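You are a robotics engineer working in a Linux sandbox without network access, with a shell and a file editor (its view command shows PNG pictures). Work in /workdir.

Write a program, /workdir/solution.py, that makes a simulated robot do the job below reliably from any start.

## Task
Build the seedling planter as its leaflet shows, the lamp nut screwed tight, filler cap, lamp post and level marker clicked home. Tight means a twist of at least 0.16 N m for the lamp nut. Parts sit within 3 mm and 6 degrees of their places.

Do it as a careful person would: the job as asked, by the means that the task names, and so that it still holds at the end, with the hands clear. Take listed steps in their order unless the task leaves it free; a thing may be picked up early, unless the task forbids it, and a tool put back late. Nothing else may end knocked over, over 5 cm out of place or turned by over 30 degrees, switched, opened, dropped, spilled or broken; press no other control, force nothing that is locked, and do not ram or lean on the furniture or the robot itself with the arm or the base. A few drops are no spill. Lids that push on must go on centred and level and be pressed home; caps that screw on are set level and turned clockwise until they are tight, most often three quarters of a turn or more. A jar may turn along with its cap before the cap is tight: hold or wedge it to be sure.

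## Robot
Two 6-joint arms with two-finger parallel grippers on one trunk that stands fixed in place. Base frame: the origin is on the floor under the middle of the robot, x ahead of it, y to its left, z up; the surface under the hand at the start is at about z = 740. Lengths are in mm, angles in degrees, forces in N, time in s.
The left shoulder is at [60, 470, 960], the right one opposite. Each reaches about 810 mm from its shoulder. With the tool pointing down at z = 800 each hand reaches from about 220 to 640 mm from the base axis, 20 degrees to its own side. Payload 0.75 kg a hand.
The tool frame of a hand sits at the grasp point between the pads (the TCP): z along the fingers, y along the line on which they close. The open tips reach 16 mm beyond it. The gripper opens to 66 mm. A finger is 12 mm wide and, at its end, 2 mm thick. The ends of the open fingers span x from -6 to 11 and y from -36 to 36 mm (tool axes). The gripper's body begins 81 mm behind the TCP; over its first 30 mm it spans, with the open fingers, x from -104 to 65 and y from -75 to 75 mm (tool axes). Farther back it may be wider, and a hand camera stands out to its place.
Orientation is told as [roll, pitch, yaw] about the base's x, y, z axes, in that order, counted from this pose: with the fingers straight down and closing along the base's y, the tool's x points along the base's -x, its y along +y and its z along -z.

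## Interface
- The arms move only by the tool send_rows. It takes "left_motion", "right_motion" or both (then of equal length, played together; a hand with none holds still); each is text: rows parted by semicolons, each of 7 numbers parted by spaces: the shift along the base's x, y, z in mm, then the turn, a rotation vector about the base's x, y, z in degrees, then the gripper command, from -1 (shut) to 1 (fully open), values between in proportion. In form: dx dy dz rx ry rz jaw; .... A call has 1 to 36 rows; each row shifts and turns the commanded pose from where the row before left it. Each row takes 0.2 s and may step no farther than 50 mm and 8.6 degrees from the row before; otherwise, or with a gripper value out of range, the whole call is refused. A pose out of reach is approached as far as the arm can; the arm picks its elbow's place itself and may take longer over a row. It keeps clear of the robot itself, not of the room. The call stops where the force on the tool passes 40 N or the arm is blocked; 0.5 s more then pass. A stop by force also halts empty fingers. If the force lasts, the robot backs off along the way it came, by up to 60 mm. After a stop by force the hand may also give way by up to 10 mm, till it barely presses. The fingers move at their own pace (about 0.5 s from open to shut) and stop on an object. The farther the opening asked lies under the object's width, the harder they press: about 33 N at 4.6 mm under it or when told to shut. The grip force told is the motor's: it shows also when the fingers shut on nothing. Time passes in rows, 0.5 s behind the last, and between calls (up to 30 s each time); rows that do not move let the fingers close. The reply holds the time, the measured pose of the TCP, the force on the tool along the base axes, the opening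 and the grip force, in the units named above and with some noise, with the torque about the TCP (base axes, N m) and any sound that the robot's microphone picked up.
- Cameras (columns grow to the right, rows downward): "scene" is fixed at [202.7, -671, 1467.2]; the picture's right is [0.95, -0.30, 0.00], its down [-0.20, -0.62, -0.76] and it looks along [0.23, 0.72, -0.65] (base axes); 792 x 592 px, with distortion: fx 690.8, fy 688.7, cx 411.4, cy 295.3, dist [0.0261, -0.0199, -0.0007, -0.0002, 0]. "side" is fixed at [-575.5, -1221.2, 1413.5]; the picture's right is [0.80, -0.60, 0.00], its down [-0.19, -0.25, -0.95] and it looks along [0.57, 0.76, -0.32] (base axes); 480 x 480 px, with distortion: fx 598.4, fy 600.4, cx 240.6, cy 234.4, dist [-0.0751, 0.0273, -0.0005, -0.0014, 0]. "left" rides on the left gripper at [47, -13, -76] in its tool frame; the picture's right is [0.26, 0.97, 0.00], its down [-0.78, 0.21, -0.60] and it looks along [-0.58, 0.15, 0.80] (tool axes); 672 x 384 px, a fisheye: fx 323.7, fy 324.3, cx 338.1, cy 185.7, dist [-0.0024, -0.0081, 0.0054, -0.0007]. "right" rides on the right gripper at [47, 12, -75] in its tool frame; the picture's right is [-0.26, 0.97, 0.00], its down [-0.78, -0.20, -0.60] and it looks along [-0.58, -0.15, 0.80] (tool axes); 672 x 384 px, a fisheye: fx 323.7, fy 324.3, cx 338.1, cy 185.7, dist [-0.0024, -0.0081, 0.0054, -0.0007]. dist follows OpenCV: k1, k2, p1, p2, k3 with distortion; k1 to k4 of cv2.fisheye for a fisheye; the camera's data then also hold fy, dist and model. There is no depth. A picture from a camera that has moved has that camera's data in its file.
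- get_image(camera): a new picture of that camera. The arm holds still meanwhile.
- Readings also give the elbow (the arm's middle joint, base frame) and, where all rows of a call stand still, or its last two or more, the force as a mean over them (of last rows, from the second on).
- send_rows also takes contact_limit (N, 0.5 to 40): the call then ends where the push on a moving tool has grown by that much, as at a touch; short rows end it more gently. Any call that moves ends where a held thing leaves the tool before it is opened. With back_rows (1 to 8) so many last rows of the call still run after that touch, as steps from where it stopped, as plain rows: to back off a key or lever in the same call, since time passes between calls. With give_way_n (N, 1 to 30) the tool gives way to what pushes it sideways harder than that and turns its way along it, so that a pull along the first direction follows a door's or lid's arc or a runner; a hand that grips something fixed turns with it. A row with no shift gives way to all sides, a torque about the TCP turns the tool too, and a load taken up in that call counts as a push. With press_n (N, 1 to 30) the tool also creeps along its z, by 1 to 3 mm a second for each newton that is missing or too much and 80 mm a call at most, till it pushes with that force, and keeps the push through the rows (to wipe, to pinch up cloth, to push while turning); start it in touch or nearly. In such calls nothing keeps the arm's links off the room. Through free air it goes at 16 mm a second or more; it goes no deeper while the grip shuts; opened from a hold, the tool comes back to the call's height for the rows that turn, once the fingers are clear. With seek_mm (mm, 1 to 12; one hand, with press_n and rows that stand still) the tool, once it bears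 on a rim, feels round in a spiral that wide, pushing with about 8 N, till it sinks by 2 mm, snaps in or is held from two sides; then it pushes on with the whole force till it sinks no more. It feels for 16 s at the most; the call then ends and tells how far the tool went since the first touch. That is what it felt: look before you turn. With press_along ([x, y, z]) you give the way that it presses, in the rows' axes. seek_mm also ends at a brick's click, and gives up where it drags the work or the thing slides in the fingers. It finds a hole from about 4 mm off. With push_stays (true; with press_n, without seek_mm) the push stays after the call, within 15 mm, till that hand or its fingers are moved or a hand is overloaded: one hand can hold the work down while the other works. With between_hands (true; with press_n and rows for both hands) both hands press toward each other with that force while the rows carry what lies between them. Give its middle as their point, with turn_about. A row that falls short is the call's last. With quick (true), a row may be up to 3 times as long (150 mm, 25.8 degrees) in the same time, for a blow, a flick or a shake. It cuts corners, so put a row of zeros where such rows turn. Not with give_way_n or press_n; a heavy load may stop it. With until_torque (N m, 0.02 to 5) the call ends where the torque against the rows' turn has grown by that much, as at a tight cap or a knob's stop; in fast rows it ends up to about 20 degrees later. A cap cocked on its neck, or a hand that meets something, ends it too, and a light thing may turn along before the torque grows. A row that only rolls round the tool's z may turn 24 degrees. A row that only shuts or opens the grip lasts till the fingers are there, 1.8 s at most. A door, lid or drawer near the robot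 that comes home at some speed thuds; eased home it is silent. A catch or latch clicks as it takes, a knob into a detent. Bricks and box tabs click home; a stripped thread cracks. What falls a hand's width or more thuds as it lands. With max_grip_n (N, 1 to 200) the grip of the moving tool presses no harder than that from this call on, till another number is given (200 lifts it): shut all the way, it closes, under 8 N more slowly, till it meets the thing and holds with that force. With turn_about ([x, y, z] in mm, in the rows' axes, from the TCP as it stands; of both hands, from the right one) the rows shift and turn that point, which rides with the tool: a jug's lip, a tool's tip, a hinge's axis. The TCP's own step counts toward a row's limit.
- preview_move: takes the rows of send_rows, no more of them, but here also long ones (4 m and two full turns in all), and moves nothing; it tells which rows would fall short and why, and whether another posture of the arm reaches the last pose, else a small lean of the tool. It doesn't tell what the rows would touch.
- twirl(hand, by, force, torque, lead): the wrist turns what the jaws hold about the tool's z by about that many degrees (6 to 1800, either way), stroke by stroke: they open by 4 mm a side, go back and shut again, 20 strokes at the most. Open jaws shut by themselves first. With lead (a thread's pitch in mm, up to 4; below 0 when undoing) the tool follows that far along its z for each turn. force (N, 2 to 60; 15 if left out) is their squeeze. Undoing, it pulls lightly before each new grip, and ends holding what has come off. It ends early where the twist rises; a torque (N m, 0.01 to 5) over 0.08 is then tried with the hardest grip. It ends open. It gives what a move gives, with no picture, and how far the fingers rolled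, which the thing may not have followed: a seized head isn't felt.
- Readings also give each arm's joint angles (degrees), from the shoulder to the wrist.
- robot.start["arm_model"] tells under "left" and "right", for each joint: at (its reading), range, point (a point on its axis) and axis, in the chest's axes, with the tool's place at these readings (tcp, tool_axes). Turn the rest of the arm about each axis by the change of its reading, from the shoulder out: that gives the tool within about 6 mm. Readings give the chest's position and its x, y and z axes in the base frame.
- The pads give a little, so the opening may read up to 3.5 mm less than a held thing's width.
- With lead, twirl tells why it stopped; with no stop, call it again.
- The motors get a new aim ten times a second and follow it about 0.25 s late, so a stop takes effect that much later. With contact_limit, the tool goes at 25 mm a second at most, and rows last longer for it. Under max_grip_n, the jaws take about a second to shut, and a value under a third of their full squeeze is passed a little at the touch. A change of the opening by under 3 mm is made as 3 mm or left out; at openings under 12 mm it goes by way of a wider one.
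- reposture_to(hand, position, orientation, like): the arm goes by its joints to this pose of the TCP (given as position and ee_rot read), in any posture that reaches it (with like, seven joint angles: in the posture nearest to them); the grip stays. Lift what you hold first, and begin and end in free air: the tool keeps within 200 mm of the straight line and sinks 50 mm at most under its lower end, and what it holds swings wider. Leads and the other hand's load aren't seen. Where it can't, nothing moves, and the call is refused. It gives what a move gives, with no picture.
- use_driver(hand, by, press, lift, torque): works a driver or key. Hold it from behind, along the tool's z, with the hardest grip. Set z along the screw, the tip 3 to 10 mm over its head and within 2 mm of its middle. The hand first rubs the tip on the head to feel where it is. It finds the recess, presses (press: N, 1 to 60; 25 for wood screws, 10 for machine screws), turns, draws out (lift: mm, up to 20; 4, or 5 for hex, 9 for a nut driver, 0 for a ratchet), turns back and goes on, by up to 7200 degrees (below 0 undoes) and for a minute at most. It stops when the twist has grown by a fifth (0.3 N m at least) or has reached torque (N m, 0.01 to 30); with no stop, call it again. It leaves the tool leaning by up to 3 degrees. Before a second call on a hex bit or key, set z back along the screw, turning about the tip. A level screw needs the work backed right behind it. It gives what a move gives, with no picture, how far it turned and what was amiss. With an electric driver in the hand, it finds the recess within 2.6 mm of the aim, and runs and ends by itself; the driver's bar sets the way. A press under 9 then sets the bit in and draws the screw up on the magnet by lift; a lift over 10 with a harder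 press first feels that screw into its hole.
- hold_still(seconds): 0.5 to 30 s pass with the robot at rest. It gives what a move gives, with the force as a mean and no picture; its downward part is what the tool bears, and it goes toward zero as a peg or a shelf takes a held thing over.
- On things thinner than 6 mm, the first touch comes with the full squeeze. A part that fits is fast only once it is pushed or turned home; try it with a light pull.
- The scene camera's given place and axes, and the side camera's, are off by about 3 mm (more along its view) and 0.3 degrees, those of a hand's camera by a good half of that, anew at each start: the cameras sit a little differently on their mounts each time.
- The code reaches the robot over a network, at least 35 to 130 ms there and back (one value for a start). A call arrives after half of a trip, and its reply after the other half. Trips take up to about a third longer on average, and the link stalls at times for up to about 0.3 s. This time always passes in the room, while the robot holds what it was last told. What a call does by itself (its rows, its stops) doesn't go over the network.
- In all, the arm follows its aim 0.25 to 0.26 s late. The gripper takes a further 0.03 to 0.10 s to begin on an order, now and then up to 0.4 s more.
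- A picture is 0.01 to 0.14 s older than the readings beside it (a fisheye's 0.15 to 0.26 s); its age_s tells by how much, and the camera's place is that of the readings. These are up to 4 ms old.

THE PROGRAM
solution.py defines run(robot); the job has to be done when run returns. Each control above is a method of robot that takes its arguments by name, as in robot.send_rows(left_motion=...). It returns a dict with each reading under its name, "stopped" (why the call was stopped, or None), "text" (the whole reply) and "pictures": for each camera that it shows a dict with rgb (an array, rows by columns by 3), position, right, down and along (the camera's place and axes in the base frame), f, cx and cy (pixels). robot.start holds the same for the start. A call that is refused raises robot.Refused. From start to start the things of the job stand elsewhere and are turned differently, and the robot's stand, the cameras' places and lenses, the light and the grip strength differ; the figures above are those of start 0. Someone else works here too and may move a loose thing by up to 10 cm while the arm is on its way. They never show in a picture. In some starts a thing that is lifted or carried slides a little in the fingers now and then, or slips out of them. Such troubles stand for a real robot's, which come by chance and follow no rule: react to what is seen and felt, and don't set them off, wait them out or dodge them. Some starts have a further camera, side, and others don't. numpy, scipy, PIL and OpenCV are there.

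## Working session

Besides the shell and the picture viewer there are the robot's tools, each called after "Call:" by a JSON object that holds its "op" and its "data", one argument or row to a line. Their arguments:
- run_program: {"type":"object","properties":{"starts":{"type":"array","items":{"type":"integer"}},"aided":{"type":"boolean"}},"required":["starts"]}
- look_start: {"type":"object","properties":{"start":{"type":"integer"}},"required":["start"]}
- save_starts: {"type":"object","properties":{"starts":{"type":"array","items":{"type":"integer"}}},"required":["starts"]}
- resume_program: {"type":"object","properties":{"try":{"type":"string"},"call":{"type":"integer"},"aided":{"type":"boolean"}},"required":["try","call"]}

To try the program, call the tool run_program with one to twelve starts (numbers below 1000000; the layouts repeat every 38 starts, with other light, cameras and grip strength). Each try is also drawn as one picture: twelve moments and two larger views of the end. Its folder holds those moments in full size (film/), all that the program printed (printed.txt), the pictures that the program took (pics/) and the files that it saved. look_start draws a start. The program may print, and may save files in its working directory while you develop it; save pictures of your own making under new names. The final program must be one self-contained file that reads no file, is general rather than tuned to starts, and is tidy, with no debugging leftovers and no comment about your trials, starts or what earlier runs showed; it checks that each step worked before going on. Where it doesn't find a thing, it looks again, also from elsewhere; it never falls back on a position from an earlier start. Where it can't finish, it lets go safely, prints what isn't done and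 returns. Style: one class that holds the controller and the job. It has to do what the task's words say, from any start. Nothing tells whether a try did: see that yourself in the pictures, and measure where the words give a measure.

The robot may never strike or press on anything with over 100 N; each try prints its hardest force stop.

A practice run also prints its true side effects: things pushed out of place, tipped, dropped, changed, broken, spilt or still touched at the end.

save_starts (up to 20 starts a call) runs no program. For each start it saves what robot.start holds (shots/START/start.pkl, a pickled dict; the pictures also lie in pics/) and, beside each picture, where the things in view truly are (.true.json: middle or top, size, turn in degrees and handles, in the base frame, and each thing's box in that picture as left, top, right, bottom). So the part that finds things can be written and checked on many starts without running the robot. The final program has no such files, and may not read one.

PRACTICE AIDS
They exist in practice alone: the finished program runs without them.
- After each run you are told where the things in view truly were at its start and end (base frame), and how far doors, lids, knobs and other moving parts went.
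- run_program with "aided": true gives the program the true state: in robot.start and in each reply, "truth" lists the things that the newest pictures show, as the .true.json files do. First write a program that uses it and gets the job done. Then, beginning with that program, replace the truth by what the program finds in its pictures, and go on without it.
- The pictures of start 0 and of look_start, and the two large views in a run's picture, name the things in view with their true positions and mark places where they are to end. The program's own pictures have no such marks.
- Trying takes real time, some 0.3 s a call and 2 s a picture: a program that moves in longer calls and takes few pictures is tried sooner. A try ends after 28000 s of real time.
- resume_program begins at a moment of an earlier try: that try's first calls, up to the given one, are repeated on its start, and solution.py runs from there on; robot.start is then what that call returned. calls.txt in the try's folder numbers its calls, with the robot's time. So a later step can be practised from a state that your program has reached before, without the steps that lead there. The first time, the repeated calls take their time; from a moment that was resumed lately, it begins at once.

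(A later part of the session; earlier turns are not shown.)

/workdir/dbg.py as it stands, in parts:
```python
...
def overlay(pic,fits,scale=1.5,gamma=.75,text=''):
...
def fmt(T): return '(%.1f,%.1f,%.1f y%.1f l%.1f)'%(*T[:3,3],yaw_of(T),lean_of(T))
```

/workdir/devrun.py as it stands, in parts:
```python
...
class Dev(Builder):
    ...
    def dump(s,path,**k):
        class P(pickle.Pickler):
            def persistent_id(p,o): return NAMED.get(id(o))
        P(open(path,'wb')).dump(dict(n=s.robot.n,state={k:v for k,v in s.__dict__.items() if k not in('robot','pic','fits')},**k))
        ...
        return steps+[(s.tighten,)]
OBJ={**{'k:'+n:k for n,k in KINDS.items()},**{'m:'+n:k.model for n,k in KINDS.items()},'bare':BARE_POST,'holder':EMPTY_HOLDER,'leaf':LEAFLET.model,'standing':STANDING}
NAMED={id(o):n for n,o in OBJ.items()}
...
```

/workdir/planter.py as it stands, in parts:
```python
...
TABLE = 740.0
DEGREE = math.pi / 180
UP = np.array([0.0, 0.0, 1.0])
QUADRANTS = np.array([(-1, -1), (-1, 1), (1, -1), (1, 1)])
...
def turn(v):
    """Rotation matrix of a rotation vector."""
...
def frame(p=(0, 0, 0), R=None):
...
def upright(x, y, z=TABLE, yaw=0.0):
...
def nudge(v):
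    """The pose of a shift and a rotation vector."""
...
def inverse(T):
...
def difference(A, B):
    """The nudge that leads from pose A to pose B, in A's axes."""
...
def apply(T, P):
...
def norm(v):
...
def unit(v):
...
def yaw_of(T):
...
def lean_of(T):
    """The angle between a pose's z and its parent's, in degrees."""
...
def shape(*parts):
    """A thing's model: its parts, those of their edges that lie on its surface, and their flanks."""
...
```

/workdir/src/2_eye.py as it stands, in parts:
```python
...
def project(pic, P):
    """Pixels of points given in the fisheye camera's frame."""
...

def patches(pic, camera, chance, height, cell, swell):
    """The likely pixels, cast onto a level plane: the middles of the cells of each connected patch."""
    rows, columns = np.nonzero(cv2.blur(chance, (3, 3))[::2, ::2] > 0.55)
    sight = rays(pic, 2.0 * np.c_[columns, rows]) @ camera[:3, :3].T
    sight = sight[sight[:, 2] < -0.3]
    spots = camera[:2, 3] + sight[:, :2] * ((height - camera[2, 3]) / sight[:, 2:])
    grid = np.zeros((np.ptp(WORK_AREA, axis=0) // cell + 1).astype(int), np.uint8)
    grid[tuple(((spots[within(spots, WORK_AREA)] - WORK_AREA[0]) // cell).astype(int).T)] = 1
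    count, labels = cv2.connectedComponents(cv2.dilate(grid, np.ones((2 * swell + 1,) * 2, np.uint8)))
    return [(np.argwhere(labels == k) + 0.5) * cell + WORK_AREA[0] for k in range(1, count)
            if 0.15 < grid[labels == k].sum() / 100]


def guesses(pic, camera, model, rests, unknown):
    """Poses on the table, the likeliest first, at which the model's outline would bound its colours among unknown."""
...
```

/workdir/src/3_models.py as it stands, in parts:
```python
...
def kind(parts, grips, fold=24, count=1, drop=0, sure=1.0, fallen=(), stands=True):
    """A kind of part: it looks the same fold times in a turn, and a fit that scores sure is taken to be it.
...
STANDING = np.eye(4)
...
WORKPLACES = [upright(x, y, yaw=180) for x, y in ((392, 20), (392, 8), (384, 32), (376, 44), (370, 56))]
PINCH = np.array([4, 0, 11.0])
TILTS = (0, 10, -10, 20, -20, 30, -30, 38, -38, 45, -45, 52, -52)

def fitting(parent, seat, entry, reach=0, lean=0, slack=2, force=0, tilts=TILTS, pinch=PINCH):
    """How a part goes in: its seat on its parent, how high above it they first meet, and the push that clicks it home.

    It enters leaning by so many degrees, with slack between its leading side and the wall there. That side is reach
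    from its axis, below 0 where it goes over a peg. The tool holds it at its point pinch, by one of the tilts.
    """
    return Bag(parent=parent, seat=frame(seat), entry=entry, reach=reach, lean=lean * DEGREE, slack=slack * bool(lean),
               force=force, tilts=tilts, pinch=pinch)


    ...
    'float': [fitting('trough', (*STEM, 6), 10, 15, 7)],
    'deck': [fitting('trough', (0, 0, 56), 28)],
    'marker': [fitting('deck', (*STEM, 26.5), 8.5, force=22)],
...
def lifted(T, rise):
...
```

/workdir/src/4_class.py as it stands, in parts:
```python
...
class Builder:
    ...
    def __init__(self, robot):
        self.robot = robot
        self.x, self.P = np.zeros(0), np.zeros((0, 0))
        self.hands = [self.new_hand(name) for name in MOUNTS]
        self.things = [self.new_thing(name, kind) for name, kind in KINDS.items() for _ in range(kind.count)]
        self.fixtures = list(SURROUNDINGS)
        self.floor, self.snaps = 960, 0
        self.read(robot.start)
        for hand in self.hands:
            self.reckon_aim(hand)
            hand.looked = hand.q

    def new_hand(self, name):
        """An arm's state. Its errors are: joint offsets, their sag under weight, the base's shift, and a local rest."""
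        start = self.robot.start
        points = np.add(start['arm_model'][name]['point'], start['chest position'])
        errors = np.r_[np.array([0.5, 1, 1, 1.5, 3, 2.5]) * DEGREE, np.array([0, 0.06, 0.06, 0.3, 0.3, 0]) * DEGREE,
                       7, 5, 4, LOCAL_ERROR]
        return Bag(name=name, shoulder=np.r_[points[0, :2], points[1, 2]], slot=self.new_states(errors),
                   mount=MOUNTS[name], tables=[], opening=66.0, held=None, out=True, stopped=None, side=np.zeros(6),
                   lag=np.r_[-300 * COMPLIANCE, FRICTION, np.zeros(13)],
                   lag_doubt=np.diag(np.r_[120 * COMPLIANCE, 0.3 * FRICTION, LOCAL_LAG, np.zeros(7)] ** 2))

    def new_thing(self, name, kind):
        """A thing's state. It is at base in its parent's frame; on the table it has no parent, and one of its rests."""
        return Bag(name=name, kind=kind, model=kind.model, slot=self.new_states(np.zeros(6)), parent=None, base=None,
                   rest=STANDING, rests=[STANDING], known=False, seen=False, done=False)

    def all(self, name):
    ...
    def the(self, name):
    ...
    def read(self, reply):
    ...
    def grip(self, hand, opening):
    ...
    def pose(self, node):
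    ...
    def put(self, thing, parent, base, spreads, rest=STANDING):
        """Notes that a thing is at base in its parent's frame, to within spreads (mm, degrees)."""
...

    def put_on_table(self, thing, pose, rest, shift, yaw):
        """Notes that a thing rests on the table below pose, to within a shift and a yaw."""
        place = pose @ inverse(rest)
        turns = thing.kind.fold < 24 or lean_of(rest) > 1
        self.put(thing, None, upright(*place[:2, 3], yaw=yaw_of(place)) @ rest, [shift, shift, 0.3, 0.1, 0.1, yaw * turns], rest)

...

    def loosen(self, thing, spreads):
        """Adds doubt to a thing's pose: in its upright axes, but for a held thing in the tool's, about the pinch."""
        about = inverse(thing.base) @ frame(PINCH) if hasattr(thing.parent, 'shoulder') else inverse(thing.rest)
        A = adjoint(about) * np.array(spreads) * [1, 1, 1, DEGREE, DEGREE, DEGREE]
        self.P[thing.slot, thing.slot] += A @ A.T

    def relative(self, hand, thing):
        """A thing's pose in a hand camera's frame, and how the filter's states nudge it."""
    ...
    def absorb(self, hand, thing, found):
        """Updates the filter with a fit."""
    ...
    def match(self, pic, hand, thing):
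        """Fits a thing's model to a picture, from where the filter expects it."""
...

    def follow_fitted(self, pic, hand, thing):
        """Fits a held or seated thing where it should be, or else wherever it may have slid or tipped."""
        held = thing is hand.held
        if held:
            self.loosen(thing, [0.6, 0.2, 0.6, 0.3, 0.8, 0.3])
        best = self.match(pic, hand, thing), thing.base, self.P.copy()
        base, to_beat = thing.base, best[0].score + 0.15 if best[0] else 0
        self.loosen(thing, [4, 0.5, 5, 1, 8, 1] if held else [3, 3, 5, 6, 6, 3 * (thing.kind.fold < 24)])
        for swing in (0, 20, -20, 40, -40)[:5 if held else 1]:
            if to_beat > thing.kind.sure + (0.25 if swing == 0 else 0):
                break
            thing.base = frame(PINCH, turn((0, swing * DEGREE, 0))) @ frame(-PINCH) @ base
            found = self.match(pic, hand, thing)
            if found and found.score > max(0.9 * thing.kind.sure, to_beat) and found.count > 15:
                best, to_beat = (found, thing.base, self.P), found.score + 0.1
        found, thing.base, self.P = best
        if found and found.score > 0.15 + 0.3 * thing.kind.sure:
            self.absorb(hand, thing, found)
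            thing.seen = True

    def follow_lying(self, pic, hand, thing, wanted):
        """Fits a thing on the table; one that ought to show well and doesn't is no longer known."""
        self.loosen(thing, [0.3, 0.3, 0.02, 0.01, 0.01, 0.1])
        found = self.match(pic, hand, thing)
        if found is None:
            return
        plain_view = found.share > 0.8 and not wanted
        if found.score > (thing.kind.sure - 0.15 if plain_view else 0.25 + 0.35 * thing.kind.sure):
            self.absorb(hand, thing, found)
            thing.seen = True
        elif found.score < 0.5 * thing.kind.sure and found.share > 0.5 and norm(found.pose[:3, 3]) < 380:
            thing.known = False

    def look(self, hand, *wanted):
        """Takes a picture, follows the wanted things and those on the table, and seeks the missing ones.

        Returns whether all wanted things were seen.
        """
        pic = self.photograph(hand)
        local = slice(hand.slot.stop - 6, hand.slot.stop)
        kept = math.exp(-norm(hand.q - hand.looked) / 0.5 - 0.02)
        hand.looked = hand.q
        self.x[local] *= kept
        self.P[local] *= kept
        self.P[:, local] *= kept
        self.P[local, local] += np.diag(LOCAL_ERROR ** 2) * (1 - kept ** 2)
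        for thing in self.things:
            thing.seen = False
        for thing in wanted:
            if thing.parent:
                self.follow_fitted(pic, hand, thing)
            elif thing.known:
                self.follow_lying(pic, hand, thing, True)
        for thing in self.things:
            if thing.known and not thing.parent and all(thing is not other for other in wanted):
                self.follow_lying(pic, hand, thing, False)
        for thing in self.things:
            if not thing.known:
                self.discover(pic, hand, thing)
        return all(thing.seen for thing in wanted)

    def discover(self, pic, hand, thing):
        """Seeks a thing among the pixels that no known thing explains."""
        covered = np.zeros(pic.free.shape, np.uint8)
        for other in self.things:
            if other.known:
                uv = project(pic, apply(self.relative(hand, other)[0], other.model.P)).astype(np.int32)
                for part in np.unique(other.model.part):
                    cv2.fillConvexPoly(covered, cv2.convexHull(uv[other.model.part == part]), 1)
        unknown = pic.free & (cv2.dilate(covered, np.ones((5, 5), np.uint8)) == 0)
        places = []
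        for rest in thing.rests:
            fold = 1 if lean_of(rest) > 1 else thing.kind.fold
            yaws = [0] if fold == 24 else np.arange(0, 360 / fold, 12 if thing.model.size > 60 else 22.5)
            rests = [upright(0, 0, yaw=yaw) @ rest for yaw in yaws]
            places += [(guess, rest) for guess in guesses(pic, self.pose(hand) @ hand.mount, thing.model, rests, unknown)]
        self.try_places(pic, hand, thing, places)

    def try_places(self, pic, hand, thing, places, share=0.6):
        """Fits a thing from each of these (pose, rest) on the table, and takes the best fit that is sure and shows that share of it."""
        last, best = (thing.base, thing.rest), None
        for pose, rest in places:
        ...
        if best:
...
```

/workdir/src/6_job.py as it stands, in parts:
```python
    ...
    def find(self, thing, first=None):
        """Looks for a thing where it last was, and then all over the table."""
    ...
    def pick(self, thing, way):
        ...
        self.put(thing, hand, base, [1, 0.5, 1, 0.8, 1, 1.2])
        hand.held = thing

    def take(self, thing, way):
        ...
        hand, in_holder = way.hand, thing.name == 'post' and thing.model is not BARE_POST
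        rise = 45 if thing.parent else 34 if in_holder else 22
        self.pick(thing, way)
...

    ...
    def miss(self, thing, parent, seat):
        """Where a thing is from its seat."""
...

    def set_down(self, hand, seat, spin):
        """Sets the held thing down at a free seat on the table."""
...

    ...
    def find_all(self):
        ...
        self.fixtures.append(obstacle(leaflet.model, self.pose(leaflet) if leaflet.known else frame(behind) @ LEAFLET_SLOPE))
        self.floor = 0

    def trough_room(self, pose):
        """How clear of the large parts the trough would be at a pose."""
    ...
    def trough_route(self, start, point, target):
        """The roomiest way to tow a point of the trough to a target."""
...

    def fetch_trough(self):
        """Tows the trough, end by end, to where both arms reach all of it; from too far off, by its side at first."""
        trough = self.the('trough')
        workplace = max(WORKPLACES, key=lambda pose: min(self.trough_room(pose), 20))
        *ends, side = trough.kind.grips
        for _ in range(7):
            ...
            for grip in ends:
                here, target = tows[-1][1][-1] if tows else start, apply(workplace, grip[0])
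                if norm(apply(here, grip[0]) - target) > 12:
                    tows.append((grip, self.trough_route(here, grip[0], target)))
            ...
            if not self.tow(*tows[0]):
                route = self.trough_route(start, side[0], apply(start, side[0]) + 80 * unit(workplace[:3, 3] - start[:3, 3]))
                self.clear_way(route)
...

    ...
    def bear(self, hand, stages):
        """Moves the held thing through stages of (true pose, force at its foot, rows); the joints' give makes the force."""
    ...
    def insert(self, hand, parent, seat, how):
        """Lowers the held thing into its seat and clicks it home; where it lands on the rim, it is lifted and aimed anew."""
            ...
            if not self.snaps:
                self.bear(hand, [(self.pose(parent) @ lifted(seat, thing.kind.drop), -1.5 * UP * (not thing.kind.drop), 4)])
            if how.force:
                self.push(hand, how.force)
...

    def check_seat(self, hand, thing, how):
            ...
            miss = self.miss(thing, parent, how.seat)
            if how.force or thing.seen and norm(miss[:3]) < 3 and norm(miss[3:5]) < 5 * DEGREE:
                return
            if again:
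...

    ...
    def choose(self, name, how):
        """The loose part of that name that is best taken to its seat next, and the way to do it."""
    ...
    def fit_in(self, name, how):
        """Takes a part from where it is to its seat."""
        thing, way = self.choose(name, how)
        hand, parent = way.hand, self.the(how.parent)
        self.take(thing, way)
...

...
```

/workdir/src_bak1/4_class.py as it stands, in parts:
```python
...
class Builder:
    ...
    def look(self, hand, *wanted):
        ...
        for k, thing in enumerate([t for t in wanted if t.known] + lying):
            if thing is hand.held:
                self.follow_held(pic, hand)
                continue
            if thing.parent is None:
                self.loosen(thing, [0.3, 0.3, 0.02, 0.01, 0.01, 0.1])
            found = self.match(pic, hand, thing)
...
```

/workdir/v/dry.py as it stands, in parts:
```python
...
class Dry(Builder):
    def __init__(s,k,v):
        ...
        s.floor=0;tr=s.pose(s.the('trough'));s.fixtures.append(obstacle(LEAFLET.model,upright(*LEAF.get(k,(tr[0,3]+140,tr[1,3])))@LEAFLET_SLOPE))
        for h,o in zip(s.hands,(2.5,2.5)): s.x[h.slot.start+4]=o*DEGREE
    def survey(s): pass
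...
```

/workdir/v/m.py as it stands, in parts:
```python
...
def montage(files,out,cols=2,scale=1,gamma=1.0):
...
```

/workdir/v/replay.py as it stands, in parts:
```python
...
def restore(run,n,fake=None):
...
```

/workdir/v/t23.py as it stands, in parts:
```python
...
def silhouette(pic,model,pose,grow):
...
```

```bash
cd /workdir && python - <<'E'
s=open('src/2_eye.py').read()
s=s.replace('''def patches(pic, camera, chance, height, cell, swell):''','''def silhouette(pic, model, pose):
    """About the pixels that a model covers at pose (camera's frame), with a margin."""
    covered, uv = np.zeros(pic.free.shape, np.uint8), project(pic, apply(pose, model.P)).astype(np.int32)
    for part in np.unique(model.part):
        cv2.fillConvexPoly(covered, cv2.convexHull(uv[model.part == part]), 1)
    return cv2.dilate(covered, np.ones((5, 5), np.uint8)) > 0


def grain(pic):
    """The direction of the edge at each pixel, as a doubled angle, so that it is the same in any light."""
    level = np.log(cv2.GaussianBlur(pic.rgb, (0, 0), 1.2) + np.float32(8))
    slope = cv2.Sobel(level, -1, 1, 0) + 1j * cv2.Sobel(level, -1, 0, 1)
    doubled = (slope * slope).sum(2) / ((abs(slope) ** 2).sum(2) + 0.15)
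    return np.dstack([doubled.real, doubled.imag]).astype(np.float32)


def unmoved(before, now):
    """Whether a patch of an earlier picture's grain fits the present grain best where it was."""
    fits = cv2.matchTemplate(np.pad(now, ((12, 12), (12, 12), (0, 0))), before, cv2.TM_CCORR)
    return fits[11:14, 11:14].max() >= max(fits.max(), 0.35 * (before ** 2).sum())


def patches(pic, camera, chance, height, cell, swell):''')
open('src/2_eye.py','w').write(s)

s=open('src/4_class.py').read()
a=s.index("    def follow_fitted(");b=s.index("    def follow_lying(")
s=s[:a]+'''    def refit(self, pic, hand, thing, spreads, swings=(0,)):
        """Fits a thing where it should be, or else wherever within spreads it is plainly seen to have slid or swung to."""
        base, best = thing.base, (self.match(pic, hand, thing), thing.base, self.P.copy())
        self.loosen(thing, spreads)
        for swing in swings:
            score, hits = (best[0].score, best[0].support * best[0].count) if best[0] else (0, 0)
            if score > thing.kind.sure + 0.15 * (swing == 0):
                break
            thing.base = frame(PINCH, turn((0, swing * DEGREE, 0))) @ frame(-PINCH) @ base
            found = self.match(pic, hand, thing)
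            if (found and found.score > max(0.9 * thing.kind.sure, score + 0.15) and found.contrast > 0.3 * thing.kind.sure
                    and found.support * found.count > max(15, 1.15 * hits)):
                best = found, thing.base, self.P
        found, thing.base, self.P = best
        if found and found.score > 0.15 + 0.3 * thing.kind.sure:
            self.absorb(hand, thing, found)
            thing.seen = True

    def follow_held(self, pic, hand, thing):
        """A held thing is where it was in an earlier picture that shows it at the same pixels; else it is fitted anew."""
        now = grain(pic)
        for before, base in hand.holds:
            if unmoved(before, now):
                self.put(thing, hand, base, [0.3, 0.2, 0.4, 0.3, 0.5, 0.3])
                thing.seen = True
                return
        self.loosen(thing, [1, 0.2, 1.5, 0.4, 1.5, 0.4])
        self.refit(pic, hand, thing, [4, 0.5, 5, 1, 8, 1], (0, 20, -20, 40, -40))
        if thing.seen:
            shown = silhouette(pic, thing.model, self.relative(hand, thing)[0]) & pic.free
            hand.holds.append((now * shown[..., None], thing.base @ nudge(self.x[thing.slot])))

'''+s[b:]
s=s.replace('''            if thing.parent:
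                self.follow_fitted(pic, hand, thing)
''','''            if thing is hand.held:
                self.follow_held(pic, hand, thing)
            elif thing.parent:
                self.refit(pic, hand, thing, [3, 3, 5, 6, 6, 3 * (thing.kind.fold < 24)])
''')
a=s.index("    def discover(");b=s.index("    def try_places(")
s=s[:a]+'''    def discover(self, pic, hand, thing):
        """Seeks a thing among the pixels that no known thing explains; one that was lost, in and on the trough too."""
        places = []
        for level in {0, self.ground(thing, self.pose(self.the('trough'))) if thing.lost else 0}:
            unknown = pic.free.copy()
            for other in self.things:
                if other.known and not (level and other.name in ('trough', 'deck')):
                    unknown &= ~silhouette(pic, other.model, self.relative(hand, other)[0])
            for rest in [STANDING, *thing.kind.fallen * thing.lost]:
                fold = 1 if lean_of(rest) > 1 else thing.kind.fold
                yaws = [0] if fold == 24 else np.arange(0, 360 / fold, 12 if thing.model.size > 60 else 22.5)
                rests = [upright(0, 0, TABLE + level, yaw) @ rest for yaw in yaws]
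                places += [(guess, rest) for guess in guesses(pic, self.pose(hand) @ hand.mount, thing.model, rests, unknown)
                           if self.ground(thing, guess @ inverse(rest)) == level]
        self.try_places(pic, hand, thing, places)

'''+s[b:]
a=s.index("    def put_on_table(");b=s.index("    def loosen(")
s=s[:a]+'''    def ground(self, thing, pose):
        """How high above the table a lost thing would rest at a place: there it may be in the trough or on the deck."""
        trough, deck = self.the('trough'), self.the('deck')
        if not thing.lost or thing.model.size > 100 or (abs(difference(self.pose(trough), pose)[:2]) > (145, 60)).any():
            return 0
        return 66.5 if deck.done else 6

    def put_on_table(self, thing, pose, rest, shift, yaw):
        """Notes that a thing rests below pose, to within a shift and a yaw. Above the table it may lean on something."""
        place = pose @ inverse(rest)
        level, turns = self.ground(thing, place), thing.kind.fold < 24 or lean_of(rest) > 1
        self.put(thing, None, upright(*place[:2, 3], TABLE + level, yaw_of(place)) @ rest,
                 [shift, shift, *((4, 8, 8) if level else (0.3, 0.1, 0.1)), yaw * turns], rest)

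    def lose(self, thing):
        """Notes that a thing has gone from where it was put, and may have fallen over."""
        thing.lost = True
        self.put_on_table(thing, self.pose(thing), STANDING, 20, 0)
        thing.known = False

'''+s[b:]
s=s.replace("rest=STANDING, rests=[STANDING], known=False, seen=False, done=False)","rest=STANDING, known=False, lost=False, seen=False, done=False)")
s=s.replace("opening=66.0, held=None, out=True,","opening=66.0, held=None, holds=[], out=True,")
s=s.replace("self.floor, self.snaps = 960, 0","self.floor, self.snaps, self.workplace = 960, 0, None")
open('src/4_class.py','w').write(s)

s=open('src/6_job.py').read()
s=s.replace("        hand.held = thing\n","        hand.held, hand.holds = thing, []\n")
s=s.replace("rise = 45 if thing.parent else 34 if in_holder else 22","rise = 45 if thing.parent or self.ground(thing, self.pose(thing)) else 34 if in_holder else 22")
s=s.replace('''    def fetch_trough(self):''','''    def fetch_trough(self, tolerance=12):''')
s=s.replace('''        workplace = max(WORKPLACES, key=lambda pose: min(self.trough_room(pose), 20))
''','')
s=s.replace("        self.floor = 0\n","        self.floor, self.workplace = 0, max(WORKPLACES, key=lambda pose: min(self.trough_room(pose), 20))\n")
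s=s.replace("apply(workplace, grip[0])","apply(self.workplace, grip[0])").replace("- target) > 12:","- target) > tolerance:")
s=s.replace('''                route = self.trough_route(start, side[0], apply(start, side[0]) + 80 * unit(workplace[:3, 3] - start[:3, 3]))''','''                nearer = apply(start, side[0]) + 80 * unit(self.workplace[:3, 3] - start[:3, 3])
                route = self.trough_route(start, side[0], nearer)''')
s=s.replace('''        thing, way = self.choose(name, how)
        hand, parent = way.hand''','''        if not self.the('deck').parent:
            self.fetch_trough(35)
        thing, way = self.choose(name, how)
        hand, parent = way.hand''')
s=s.replace('''                self.bear(hand, [(self.pose(parent) @ lifted(seat, thing.kind.drop), -1.5 * UP * (not thing.kind.drop), 4)])
''','''                goal, down = self.pose(parent) @ lifted(seat, thing.kind.drop), -1.5 * UP * (not thing.kind.drop)
                shakes = [*np.c_[QUADRANTS[[0, 1, 3, 2]], -np.ones(4)] * how.shake, 0] if how.shake else []
                self.bear(hand, [(goal, down, 4)] + [(goal, down + shake, 2) for shake in shakes])
''')
s=s.replace("norm(miss[3:5]) < 5 * DEGREE:\n                return","norm(miss[3:5]) < how.play:\n                return")
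open('src/6_job.py','w').write(s)
s=open('src/3_models.py').read()
s=s.replace("force=0, tilts=TILTS, pinch=PINCH):","force=0, shake=0, play=5, tilts=TILTS, pinch=PINCH):")
s=s.replace('''    from its axis, below 0 where it goes over a peg. The tool holds it at its point pinch, by one of the tilts.
''','''    from its axis, below 0 where it goes over a peg. It is shaken down with that force, and may then still lean by play.
    The tool holds it at its point pinch, by one of the tilts.
''')
s=s.replace("force=force, tilts=tilts, pinch=pinch)","force=force, shake=shake, play=play * DEGREE, tilts=tilts, pinch=pinch)")
s=s.replace("[fitting('trough', (0, 0, 56), 28)]","[fitting('trough', (0, 0, 56), 28, shake=2, play=1.4)]")
open('src/3_models.py','w').write(s)
s=open('v/dry.py').read()
s=s.replace("        for h,o in zip(","        s.workplace=max(WORKPLACES, key=lambda pose: min(s.trough_room(pose), 20))\n        for h,o in zip(")
open('v/dry.py','w').write(s)
s=open('devrun.py').read()
s=s.replace("    def set_down(","    def find(s,t,*a):\n        try: return super().find(t,*a)\n        except Trouble as e:\n            if 'not to be found' in str(e): raise RuntimeError(str(e))\n            raise\n    def set_down(")
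s=s.replace("def persistent_id(p,o): return NAMED.get(id(o))","def persistent_id(p,o): return 'grain' if isinstance(o,np.ndarray) and o.ndim==3 and o.shape[0]>300 else NAMED.get(id(o))")
s=s.replace("'standing':STANDING}","'standing':STANDING,'grain':np.zeros((384,672,2),np.float32)}")
open('devrun.py','w').write(s)
E
./build.sh; cat > v/t24.py <<'E'
"""lost pot on deck"""
import sys;sys.path.insert(0,'/workdir')
from v.replay import *
import v.m as M
out=[]
for run,ns in (('runs/027_start3',(295,297,299,301,327)),('runs/027_start9',[int(a) for a in sys.argv[1:]])):
  for n in ns:
    b,h=restore(run,n);b.fits=[]
    for t in b.things: t.lost=False
    t=[t for t in b.all('pot') if not t.done and (not t.known or t.parent)][0];b.lose(t);t0=time.time()
    b.discover(b.pic,h,t)
    print(n,'%.1f s'%(time.time()-t0),t.known and fmt(b.pose(t)),[('%.2f %.2f'%(f.score,f.share)) for _,f,_ in sorted(b.fits,key=lambda e:-e[1].score)[:8]])
    out.append(overlay(b.pic,sorted(b.fits,key=lambda e:-e[1].score)[:1],.9))
M.montage(out,'v/a.png',3)
E
grep -v "  drive" runs/027_start9/printed.txt | cut -c1-200 | sed -n '150,190p'
```

```text
#290  look l pot[0.91/0.77/57] d=[-0.4 -0.5  0.   0.   0.   0. ]
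#293  grip 0 gap 37.4 F 23.5
#295  look l pot[0.83/0.68/46] d=[ 0.4  0.  -1.1  1.2  0.5 -0. ]
#297  look l pot[0.77/0.59/39] d=[ 17.8 -16.    8.6 -28.1 -28.6   0.3] deck[1.00/0.94/90] d=[ 1.1  0.2 -0.1 -0.   0.  -0.1]
Trouble: the pot sits badly in the fingers.
#297 SET DOWN pot (262.0,200.0,740.0 y10.3 l0.0)
#299  look l pot[0.76/0.66/38] d=[-1.   0.4  0.   0.3 -0.3  0. ]
#301  grip 55 gap 55.4 F 0.0
#302 PICK pot (262.9,200.2,740.0 y10.3 l0.0) left cost 0.0 tilt 0 [-57.  18.  35.   7.  36.  84.]
#304  look l !pot[0.27/0.15/55] d=[0. 0. 0. 0. 0. 0.] LOST pot(263,200)[0.27/0.15/55]
Trouble: the pot is not where it was.
#306  look l pot[0.77/0.64/90] d=[ -7.3  10.   13.7  27.6  75.8 -33.3] +pot(254,209)[0.77/0.64/90]
#306 PICK pot (254.0,208.7,753.7 y-29.8 l79.2) left cost 3.1 tilt 41 [-48.  47.  -4.  -4.  87. 167.]
#308  look l pot[0.63/0.40/60] d=[ 0.   0.2  0.2 -0.  -0.   0. ]
#312  grip 0 gap 37.1 F 23.4
#314  look l pot[0.91/0.60/32] d=[ 1.   0.5 -2.4  0.7 -0.2 -0.1]
#317  look l pot[0.62/0.25/39] d=[-0.3 -0.3  0.6 -0.2 -1.2 -0. ] deck[0.98/0.93/83] d=[ 0.3  0.2 -0.  -0.   0.   0.2]
#320  look l pot[0.74/0.23/31] d=[ 0.3  0.1  0.2  0.1 -0.3 -0. ] deck[1.00/0.90/71] d=[ 0. -0. -0. -0.  0.  0.]
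#320  miss pot [ 0.  -2.1 24.5 -0.4 -0.3 -0.3]
#321  miss pot [-0.2  0.6  6.4  0.2  0.1 -0. ]
#322  grip 49 gap 49.0 F 0.0
#324  look l pot[0.98/0.41/52] d=[-0.1  0.4  0.5 -0.1 -0.9  0. ] deck[1.00/0.97/127] d=[ 0.1  0.1  0.  -0.  -0.   0. ]
#324  miss pot [-0.2  0.3  0.5 -0.1 -0.9 -0. ]
#324 CHECKPOINT fit_in pot t=561 real 675
#324 PICK pot (412.2,411.3,740.2 y0.0 l0.0) left cost 0.0 tilt 0 [-12.  20.  32.   7.  37.  94.]
#326  look l pot[0.87/0.68/55] d=[ 0.1 -0.2  0.1 -0.  -0.   0. ]
#331  grip 0 gap 37.4 F 23.5
#333  look l pot[0.83/0.68/47] d=[ 0.1  0.  -0.4  0.1 -0.7 -0. ]
#335  look l pot[0.66/0.57/32] d=[ -1.9 -11.8   0.8 -18.8   4.8   0.4] deck[1.00/0.91/184] d=[ 0.4 -0.3 -0.1 -0.   0.  -0. ]
#340  look l pot[0.75/0.39/32] d=[ 0.3  0.7  0.   0.2 -0.   0. ] deck[1.00/0.92/163] d=[ 0.2  0.1 -0.  -0.   0.   0. ]
#340  miss pot [-0.9  2.1 24.5  0.6  0.3  0.2]
#341  miss pot [-1.6 -8.3 14.5 -1.3 -0.7 -0.3]
#342  grip 49 gap 49.4 F 0.0
#344  look l !pot[0.30/0.23/44] d=[-0.1 -0.2 -0.  -0.   0.  -0.1] deck[1.00/0.84/171] d=[-0.  -0.1 -0.  -0.   0.  -0.1]
#344  miss pot [0. 0. 0. 0. 0. 0.]
#346  look l !pot[0.13/0.19/39] d=[ 0. -0. -0.  0.  0. -0.] deck[0.98/0.95/168] d=[ 0.  0. -0.  0.  0. -0.]
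#346  miss pot [0. 0. 0. 0. 0. 0.]
Trouble: the pot does not sit in its place.
#348  look l !pot[] d=[0. 0. 0. 0. 0. 0.]
#350  look l !pot[] d=[0. 0. 0. 0. 0. 0.]
#352  look l !pot[] d=[0. 0. 0. 0. 0. 0.]
```

```bash
cd /workdir && python v/t24.py 346 348 350 352
```

```text
295 0.3 s False ['0.59 1.00', '0.45 0.94', '0.44 0.85', '0.43 1.00']
297 0.3 s False ['0.68 0.94', '0.46 1.00', '0.35 0.88']
299 0.3 s False ['0.55 1.00', '0.46 1.00', '0.43 0.89']
301 0.5 s False ['0.90 0.92', '0.63 1.00', '0.59 1.00', '0.55 1.00', '0.49 1.00', '0.34 0.92']
327 0.4 s False ['0.53 1.00']
346 0.6 s False ['0.58 1.00', '0.47 1.00', '0.43 0.73', '0.38 0.61', '0.34 0.92']
348 0.6 s False ['0.73 1.00', '0.69 0.78', '0.61 0.81', '0.53 1.00', '0.51 0.78', '0.47 1.00']
350 0.4 s False ['0.82 1.00', '0.66 1.00', '0.52 1.00', '0.47 1.00', '0.43 1.00', '0.41 1.00', '0.31 1.00', '0.30 1.00']
352 0.2 s False ['0.77 1.00', '0.71 0.98', '0.38 1.00']
```

View /workdir/v/a.png

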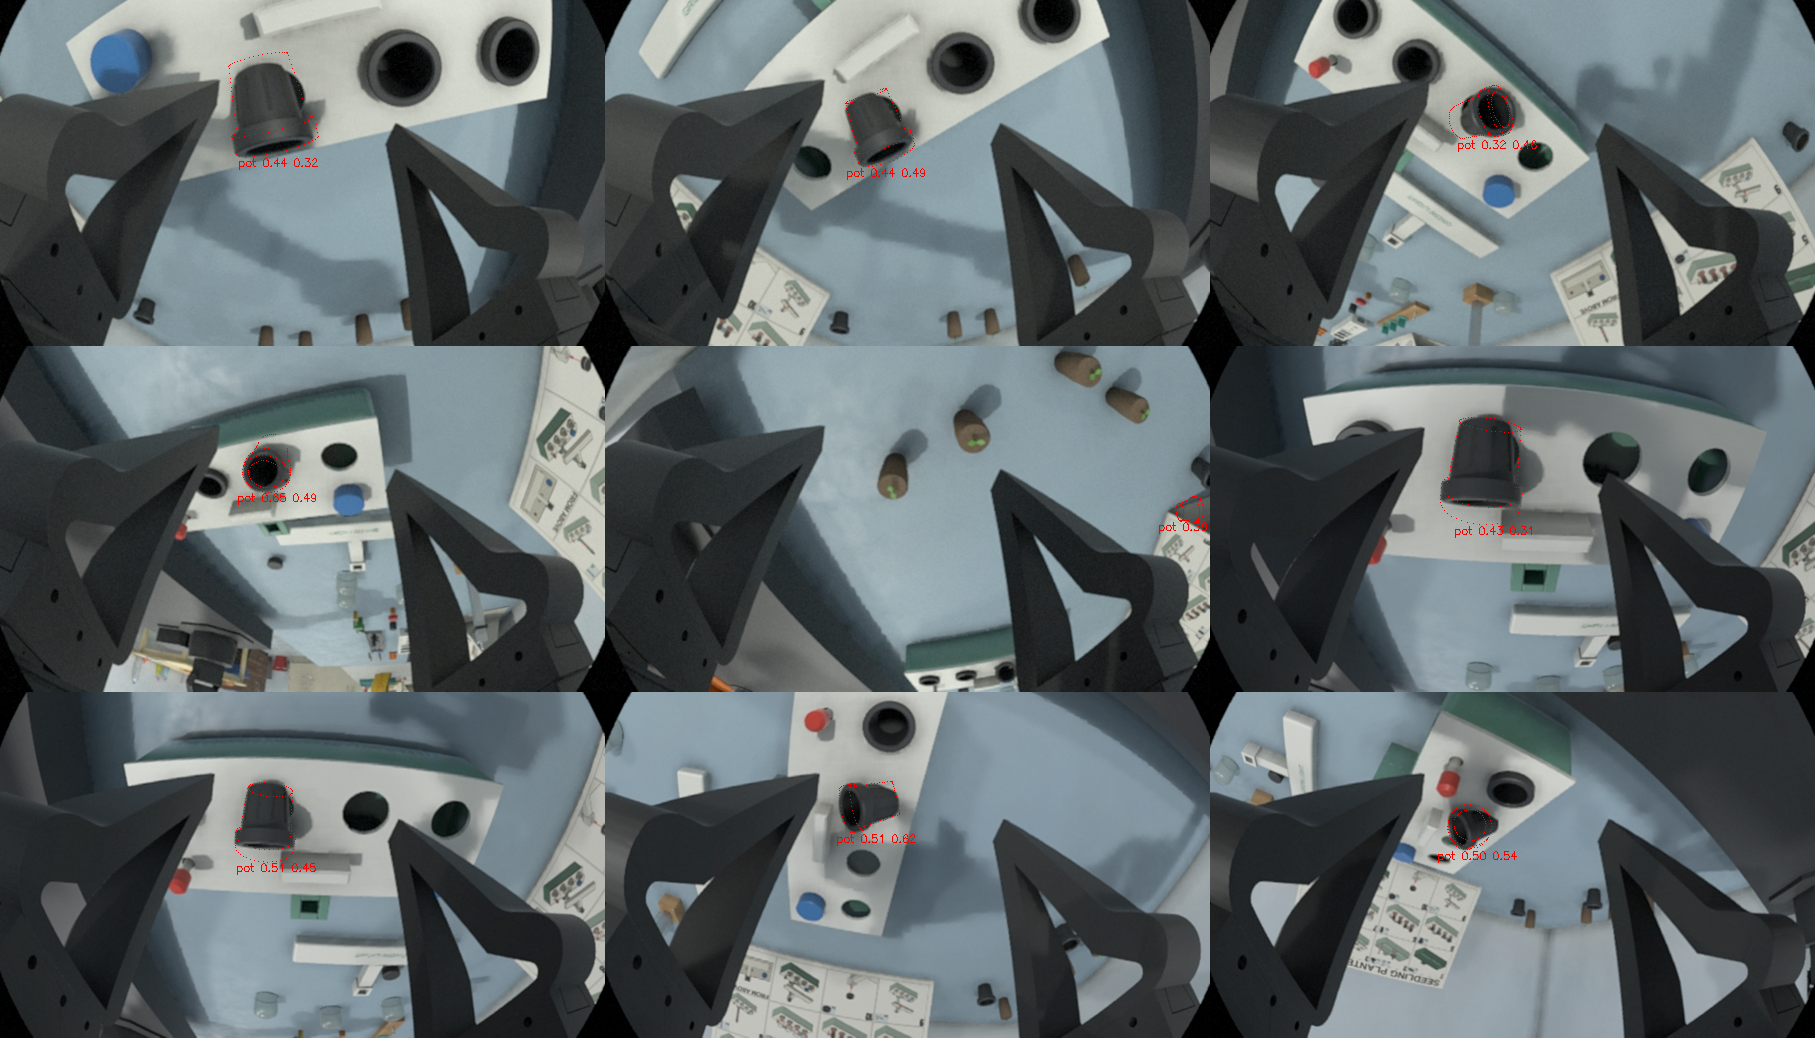

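Call:
{"op": "run_program", "data": {
  "starts": [15,12],
  "aided": true
}}

```text
start 15: the program ran to its end; ended at 806 s after 483 calls; force stops 0; side effects: none; picture: runs/028_start15/film.png
truly, at the start (base frame, mm): planter trough middle [594.0, 30.0, 771.0], turned -87.0 degrees; water pump middle [349.0, 102.0, 765.0], turned -63.0 degrees; level float middle [414.0, 68.0, 782.0], turned -115.0 degrees; planter deck middle [476.0, 294.0, 757.0], turned -4.0 degrees; net pot middle [373.0, 410.0, 760.0], turned -82.0 degrees; seedling plug middle [390.0, 489.0, 770.0], turned -67.0 degrees; grow dome middle [424.0, -368.0, 760.0], turned -94.0 degrees; net pot middle [501.0, 404.0, 760.0], turned -85.0 degrees; seedling plug middle [507.0, 465.0, 770.0], turned -40.0 degrees; grow dome middle [521.0, -398.0, 760.0], turned -119.0 degrees; net pot middle [678.0, 290.0, 760.0], turned -87.0 degrees; seedling plug middle [584.0, 510.0, 770.0], turned -18.0 degrees; grow dome middle [610.0, -362.0, 760.0], turned -88.0 degrees; net pot middle [670.0, 407.0, 760.0], turned -85.0 degrees; seedling plug middle [773.0, 405.0, 770.0], turned 32.0 degrees; grow dome middle [777.0, -300.0, 760.0], turned -66.0 degrees
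truly, at the end (base frame, mm): planter trough middle [399.0, 6.0, 771.0], turned -179.0 degrees; water pump middle [445.0, -3.0, 771.0], turned 1.0 degrees; level float middle [295.0, -7.0, 788.0], turned -114.0 degrees; planter deck middle [398.0, 24.0, 813.0], turned -179.0 degrees; net pot middle [293.0, 45.0, 794.0], turned -77.0 degrees; seedling plug middle [293.0, 45.0, 806.0], turned -64.0 degrees; grow dome middle [293.0, 45.0, 826.0], turned -97.0 degrees; net pot middle [363.0, 44.0, 794.0], turned -74.0 degrees; seedling plug middle [363.0, 44.0, 806.0], turned -27.0 degrees; grow dome middle [363.0, 45.0, 826.0], turned -119.0 degrees; net pot middle [503.0, 47.0, 794.0], turned -102.0 degrees; seedling plug middle [432.0, 45.0, 806.0], turned -13.0 degrees; grow dome middle [432.0, 45.0, 826.0], turned -90.0 degrees; net pot middle [432.0, 45.0, 794.0], turned -70.0 degrees; seedling plug middle [503.0, 47.0, 806.0], turned 33.0 degrees; grow dome middle [777.0, -300.0, 760.0], turned -66.0 degrees
1,739.8 y0.2 l0.2) right cost 4.0 tilt 45 [ 21.  38. -17. -33.  30.  45.]
#475    drive r 31 mv [-36.2 -17.9  28.4 -22.1 -32.1 193.6] err [ 0.15 -0.18  0.38 -0.6   0.07  0.63] tcp [-1.5  0.  -0.4] 
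#476  look r post[0.84/0.90/83] d=[-1.1  0.5  0.  -0.  -0.  -0.2]
#477    drive r 4 mv [-0.8  5.  -4.6  0.5 -0.8 -0.7] err [ 0.19  0.12  0.64 -1.34 -0.13  1.26] tcp [-1.8 -0.4 -4.5] 
#478    drive r 4 mv [-0.7  3.3 -4.1  1.9 -0.2 -2.1] err [-0.04 -0.02  0.04 -0.36 -0.14  0.47] tcp [ 0.5 -0.6  0.5] 
#479    drive r 1 mv [-0.   0.6 -0.6  0.5  0.1 -0.6] err [ 0.04 -0.07  0.15 -0.51 -0.15  0.67] tcp [-0.   0.   0.4] 
#480  grip 0 gap 15.1 F 33.1
   #481 send_rows STOP stopped in row 6 (right hand): the held thing left the tool; the commanded pose is now the measured one []
Trouble: the post slipped out.
Trouble: no way to carry the dome.
Trouble: no way to carry the dome.
Trouble: no way to carry the dome.
Trouble: no way to carry the dome.
Trouble: no way to carry the dome.
Not done: fit the dome, fit the post, fit the head, fit the nut, tighten the nut.
#482    drive r 14 mv [ -8.1 -57.   55.4  28.   42.6 -26. ] err [-0.2   0.3   1.04  0.1  -1.3  -0.21] tcp [-0.2 -0.5 -6.5] 
#483    drive l 2 mv [-0.   1.6  0.2  0.1 -0.7  0.3] err [-0.11  0.56  0.05  0.26  0.36 -0.58] tcp [-1.1  0.7 -2.6] 
#483 CHECKPOINT end t=806 real 1114
trough(397.8,24.9,740.0 y-178.7 l0.1); deck(398.5,23.3,795.2 y-178.9 l0.4); head(508.5,-280.2,739.6 y175.2 l0.1); post(691.3,-296.7,740.0 y0.0 l0.0); pump(443.6,-2.0,746.0 y-178.6 l0.1); pot(502.1,47.7,773.5 y-178.9 l1.0); pot(293.4,43.4,774.6 y-178.9 l0.2); pot(433.0,45.9,774.3 y-178.9 l0.8); pot(362.9,44.8,774.2 y-178.9 l0.4); plug(293.8,43.9,775.9 y-178.9 l1.0); plug(432.9,46.0,775.8 y-178.9 l0.4); plug(502.7,47.3,775.7 y-178.9 l0.9); plug(362.9,45.0,775.8 y-178.9 l0.8); dome(293.2,43.6,805.7 y-178.9 l1.1); dome(432.5,45.6,806.0 y-178.9 l1.0); dome(362.5,44.8,805.9 y-178.9 l0.9); dome(777.9,-300.8,740.0 y-0.0 l0.0); float(293.3,-8.2,746.5 y-178.7 l0.2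); cap(503.9,-4.8,805.9 y-178.9 l0.3); nut(441.3,-302.2,739.3 y0.0 l0.1); marker(294.6,-8.9,821.7 y-178.9 l1.2)
left off [ 0.75  0.37 -0.4  -1.72  0.83  1.24] sag [ 0.   -0.01 -0.04  0.    0.04  0.  ] shift [-0.73  0.76  0.19] lag [-0.08 -0.15 -0.09 -0.44 -0.3  -0.3   0.17  0.95  0.44  0.03  0.2   0.1 ]
right off [-0.64  0.09  0.51  2.25 -0.45 -3.32] sag [ 0.   -0.   -0.08 -0.15 -0.17  0.  ] shift [ 1.08 -3.42  1.58] lag [-0.08 -0.16 -0.06 -0.57 -0.27 -0.3   0.12  1.37  0.48  0.06  0.15  0.12]

start 12: the program ran to its end; ended at 1073 s after 610 calls; force stops 0; side effects: none; picture: runs/028_start12/film.png
truly, at the start (base frame, mm): planter trough middle [568.0, 30.0, 771.0], turned -82.0 degrees; water pump middle [380.0, 47.0, 765.0], turned -83.0 degrees; level float middle [399.0, 131.0, 782.0], turned -67.0 degrees; planter deck middle [545.0, 296.0, 757.0], turned 3.0 degrees; net pot middle [310.0, 310.0, 760.0], turned -118.0 degrees; seedling plug middle [428.0, 501.0, 770.0], turned -96.0 degrees; grow dome middle [369.0, -353.0, 760.0], turned -60.0 degrees; net pot middle [511.0, 400.0, 760.0], turned -90.0 degrees; seedling plug middle [508.0, 463.0, 770.0], turned -22.0 degrees; grow dome middle [476.0, -402.0, 760.0], turned -96.0 degrees; net pot middle [583.0, 428.0, 760.0], turned -85.0 degrees; seedling plug middle [589.0, 510.0, 770.0], turned -11.0 degrees; grow dome middle [563.0, -391.0, 760.0], turned -114.0 degrees; net pot middle [776.0, 362.0, 760.0], turned -95.0 degrees; seedling plug middle [759.0, 484.0, 770.0], turned 50.0 degrees; grow dome middle [748.0, -385.0, 760.0], turned -101.0 degrees
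truly, at the end (base frame, mm): planter trough middle [388.0, -5.0, 771.0], turned -179.0 degrees; water pump middle [434.0, -15.0, 771.0], turned 0.0 degrees; level float middle [283.0, -20.0, 788.0], turned -66.0 degrees; planter deck middle [388.0, 13.0, 813.0], turned -179.0 degrees; net pot middle [282.0, 33.0, 794.0], turned -116.0 degrees; seedling plug middle [282.0, 33.0, 806.0], turned -90.0 degrees; grow dome middle [282.0, 33.0, 826.0], turned -59.0 degrees; net pot middle [352.0, 34.0, 794.0], turned -97.0 degrees; seedling plug middle [352.0, 34.0, 806.0], turned -30.0 degrees; grow dome middle [352.0, 34.0, 826.0], turned -96.0 degrees; net pot middle [423.0, 35.0, 794.0], turned -77.0 degrees; seedling plug middle [424.0, 36.0, 806.0], turned -3.0 degrees; grow dome middle [423.0, 35.0, 826.0], turned -144.0 degrees; net pot middle [493.0, 37.0, 794.0], turned 166.0 degrees; seedling plug middle [494.0, 37.0, 806.0], turned 41.0 degrees; grow dome middle [494.0, 37.0, 826.0], turned -100.0 degrees
-147.9 twist -0.03 gap 46.0 z 967.2 
#599  miss nut [ -0.3  -0.2 179.4  -0.1  -0.   -0. ]
#600  look r nut[1.00/0.68/51] d=[-0.4  0.2 -0.9  0.  -0.1 -0.1] head[0.88/0.47/55] d=[-0.2  0.1  0.  -0.   0.  -0.1]
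#601  grip 0 gap 28.3 F 32.7
   #602 send_rows STOP stopped in row 6 (right hand): the torque grew by the amount asked; the commanded pose is now the measured one []
#602    roll to 140 at -57.2 twist -0.19 gap 28.3 z 966.7 stopped in row 6 (right hand): the torque grew by the amount asked; the commanded pose is now the measured one
#603    roll to -49 at -50.9 twist 0.26 gap 28.3 z 966.7 
#604    roll to -43 at -44.9 twist 0.36 gap 28.3 z 966.7 
#605  grip 46 gap 46.4 F 0.1
#606  grip 46 gap 46.4 F 0.0
#607    drive r 5 mv [ 0.   0.8 -9.9 -0.   9.2 -0. ] err [-0.03  0.15 -0.02  0.03  0.16 -0.68] tcp [-0.1 -0.4 -1.3] C F[-15.6, -19.2, -8.7] gap 46.4
#608  look r nut[0.98/0.87/42] d=[ 0.6  0.4 -0.6 -0.1  0.1 -0.2] head[1.00/0.93/80] d=[ 0.8  0.3 -0.1 -0.9  0.1 -1.3]
#608  miss nut [-0.3  0.2 -0.8 -1.7 -0.1  1.4]
The planter is built.
#609    drive r 16 mv [-39.  -58.4  79.6   0.  -21.9  52. ] err [-0.24  0.27  0.36  0.44 -0.54 -1.26] tcp [ 0.2  0.5 -2.9] 
#610    drive l 2 mv [-0.1  1.2  0.1 -0.  -0.2  0.1] err [-0.06  0.67  0.28 -0.07 -0.16  0.26] tcp [-0.6 -0.4 -4.1] 
#610 CHECKPOINT end t=1073 real 1697
trough(388.5,11.2,740.1 y-178.9 l0.1); deck(388.5,10.5,795.9 y-179.0 l0.2); head(390.3,-67.4,922.5 y-179.4 l1.8); post(390.3,-67.4,766.0 y-178.0 l0.2); pump(434.3,-16.0,746.1 y-179.5 l0.1); pot(283.6,30.6,775.2 y-179.0 l0.9); pot(423.6,33.1,774.7 y-179.0 l1.1); pot(352.9,32.0,775.0 y-179.0 l0.5); pot(493.1,34.6,774.7 y-179.0 l0.8); plug(353.1,32.2,776.6 y-179.0 l0.4); plug(492.4,34.8,775.9 y-179.0 l1.3); plug(423.4,32.7,776.3 y-179.0 l0.8); plug(283.7,31.0,776.8 y-179.0 l0.7); dome(282.8,29.9,806.9 y-179.0 l1.1); dome(423.4,32.7,806.4 y-179.0 l0.7); dome(352.4,32.5,806.5 y-179.0 l1.5); dome(494.1,34.8,806.5 y-179.0 l0.6); float(284.3,-21.2,746.8 y-178.9 l0.1); cap(494.1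,-17.7,806.5 y-179.0 l0.3); nut(390.6,-66.9,944.0 y-178.0 l0.2); marker(284.3,-21.8,823.0 y-179.0 l1.2)
left off [-0.    0.13  0.25 -0.66 -2.21  0.45] sag [ 0.    0.01 -0.04  0.04 -0.01  0.  ] shift [-4.24  1.29  1.86] lag [-0.08 -0.16 -0.04 -0.62 -0.31 -0.3   0.13  0.85  0.32  0.01  0.12  0.15]
right off [-0.03  0.79 -0.38 -0.91  1.63  4.68] sag [ 0.   -0.03  0.03  0.17  0.19  0.  ] shift [ 3.65 -0.19  2.39] lag [-0.08 -0.16 -0.06 -0.6  -0.33 -0.3   0.12  0.97  0.33  0.12  0.15  0.1 ]
```

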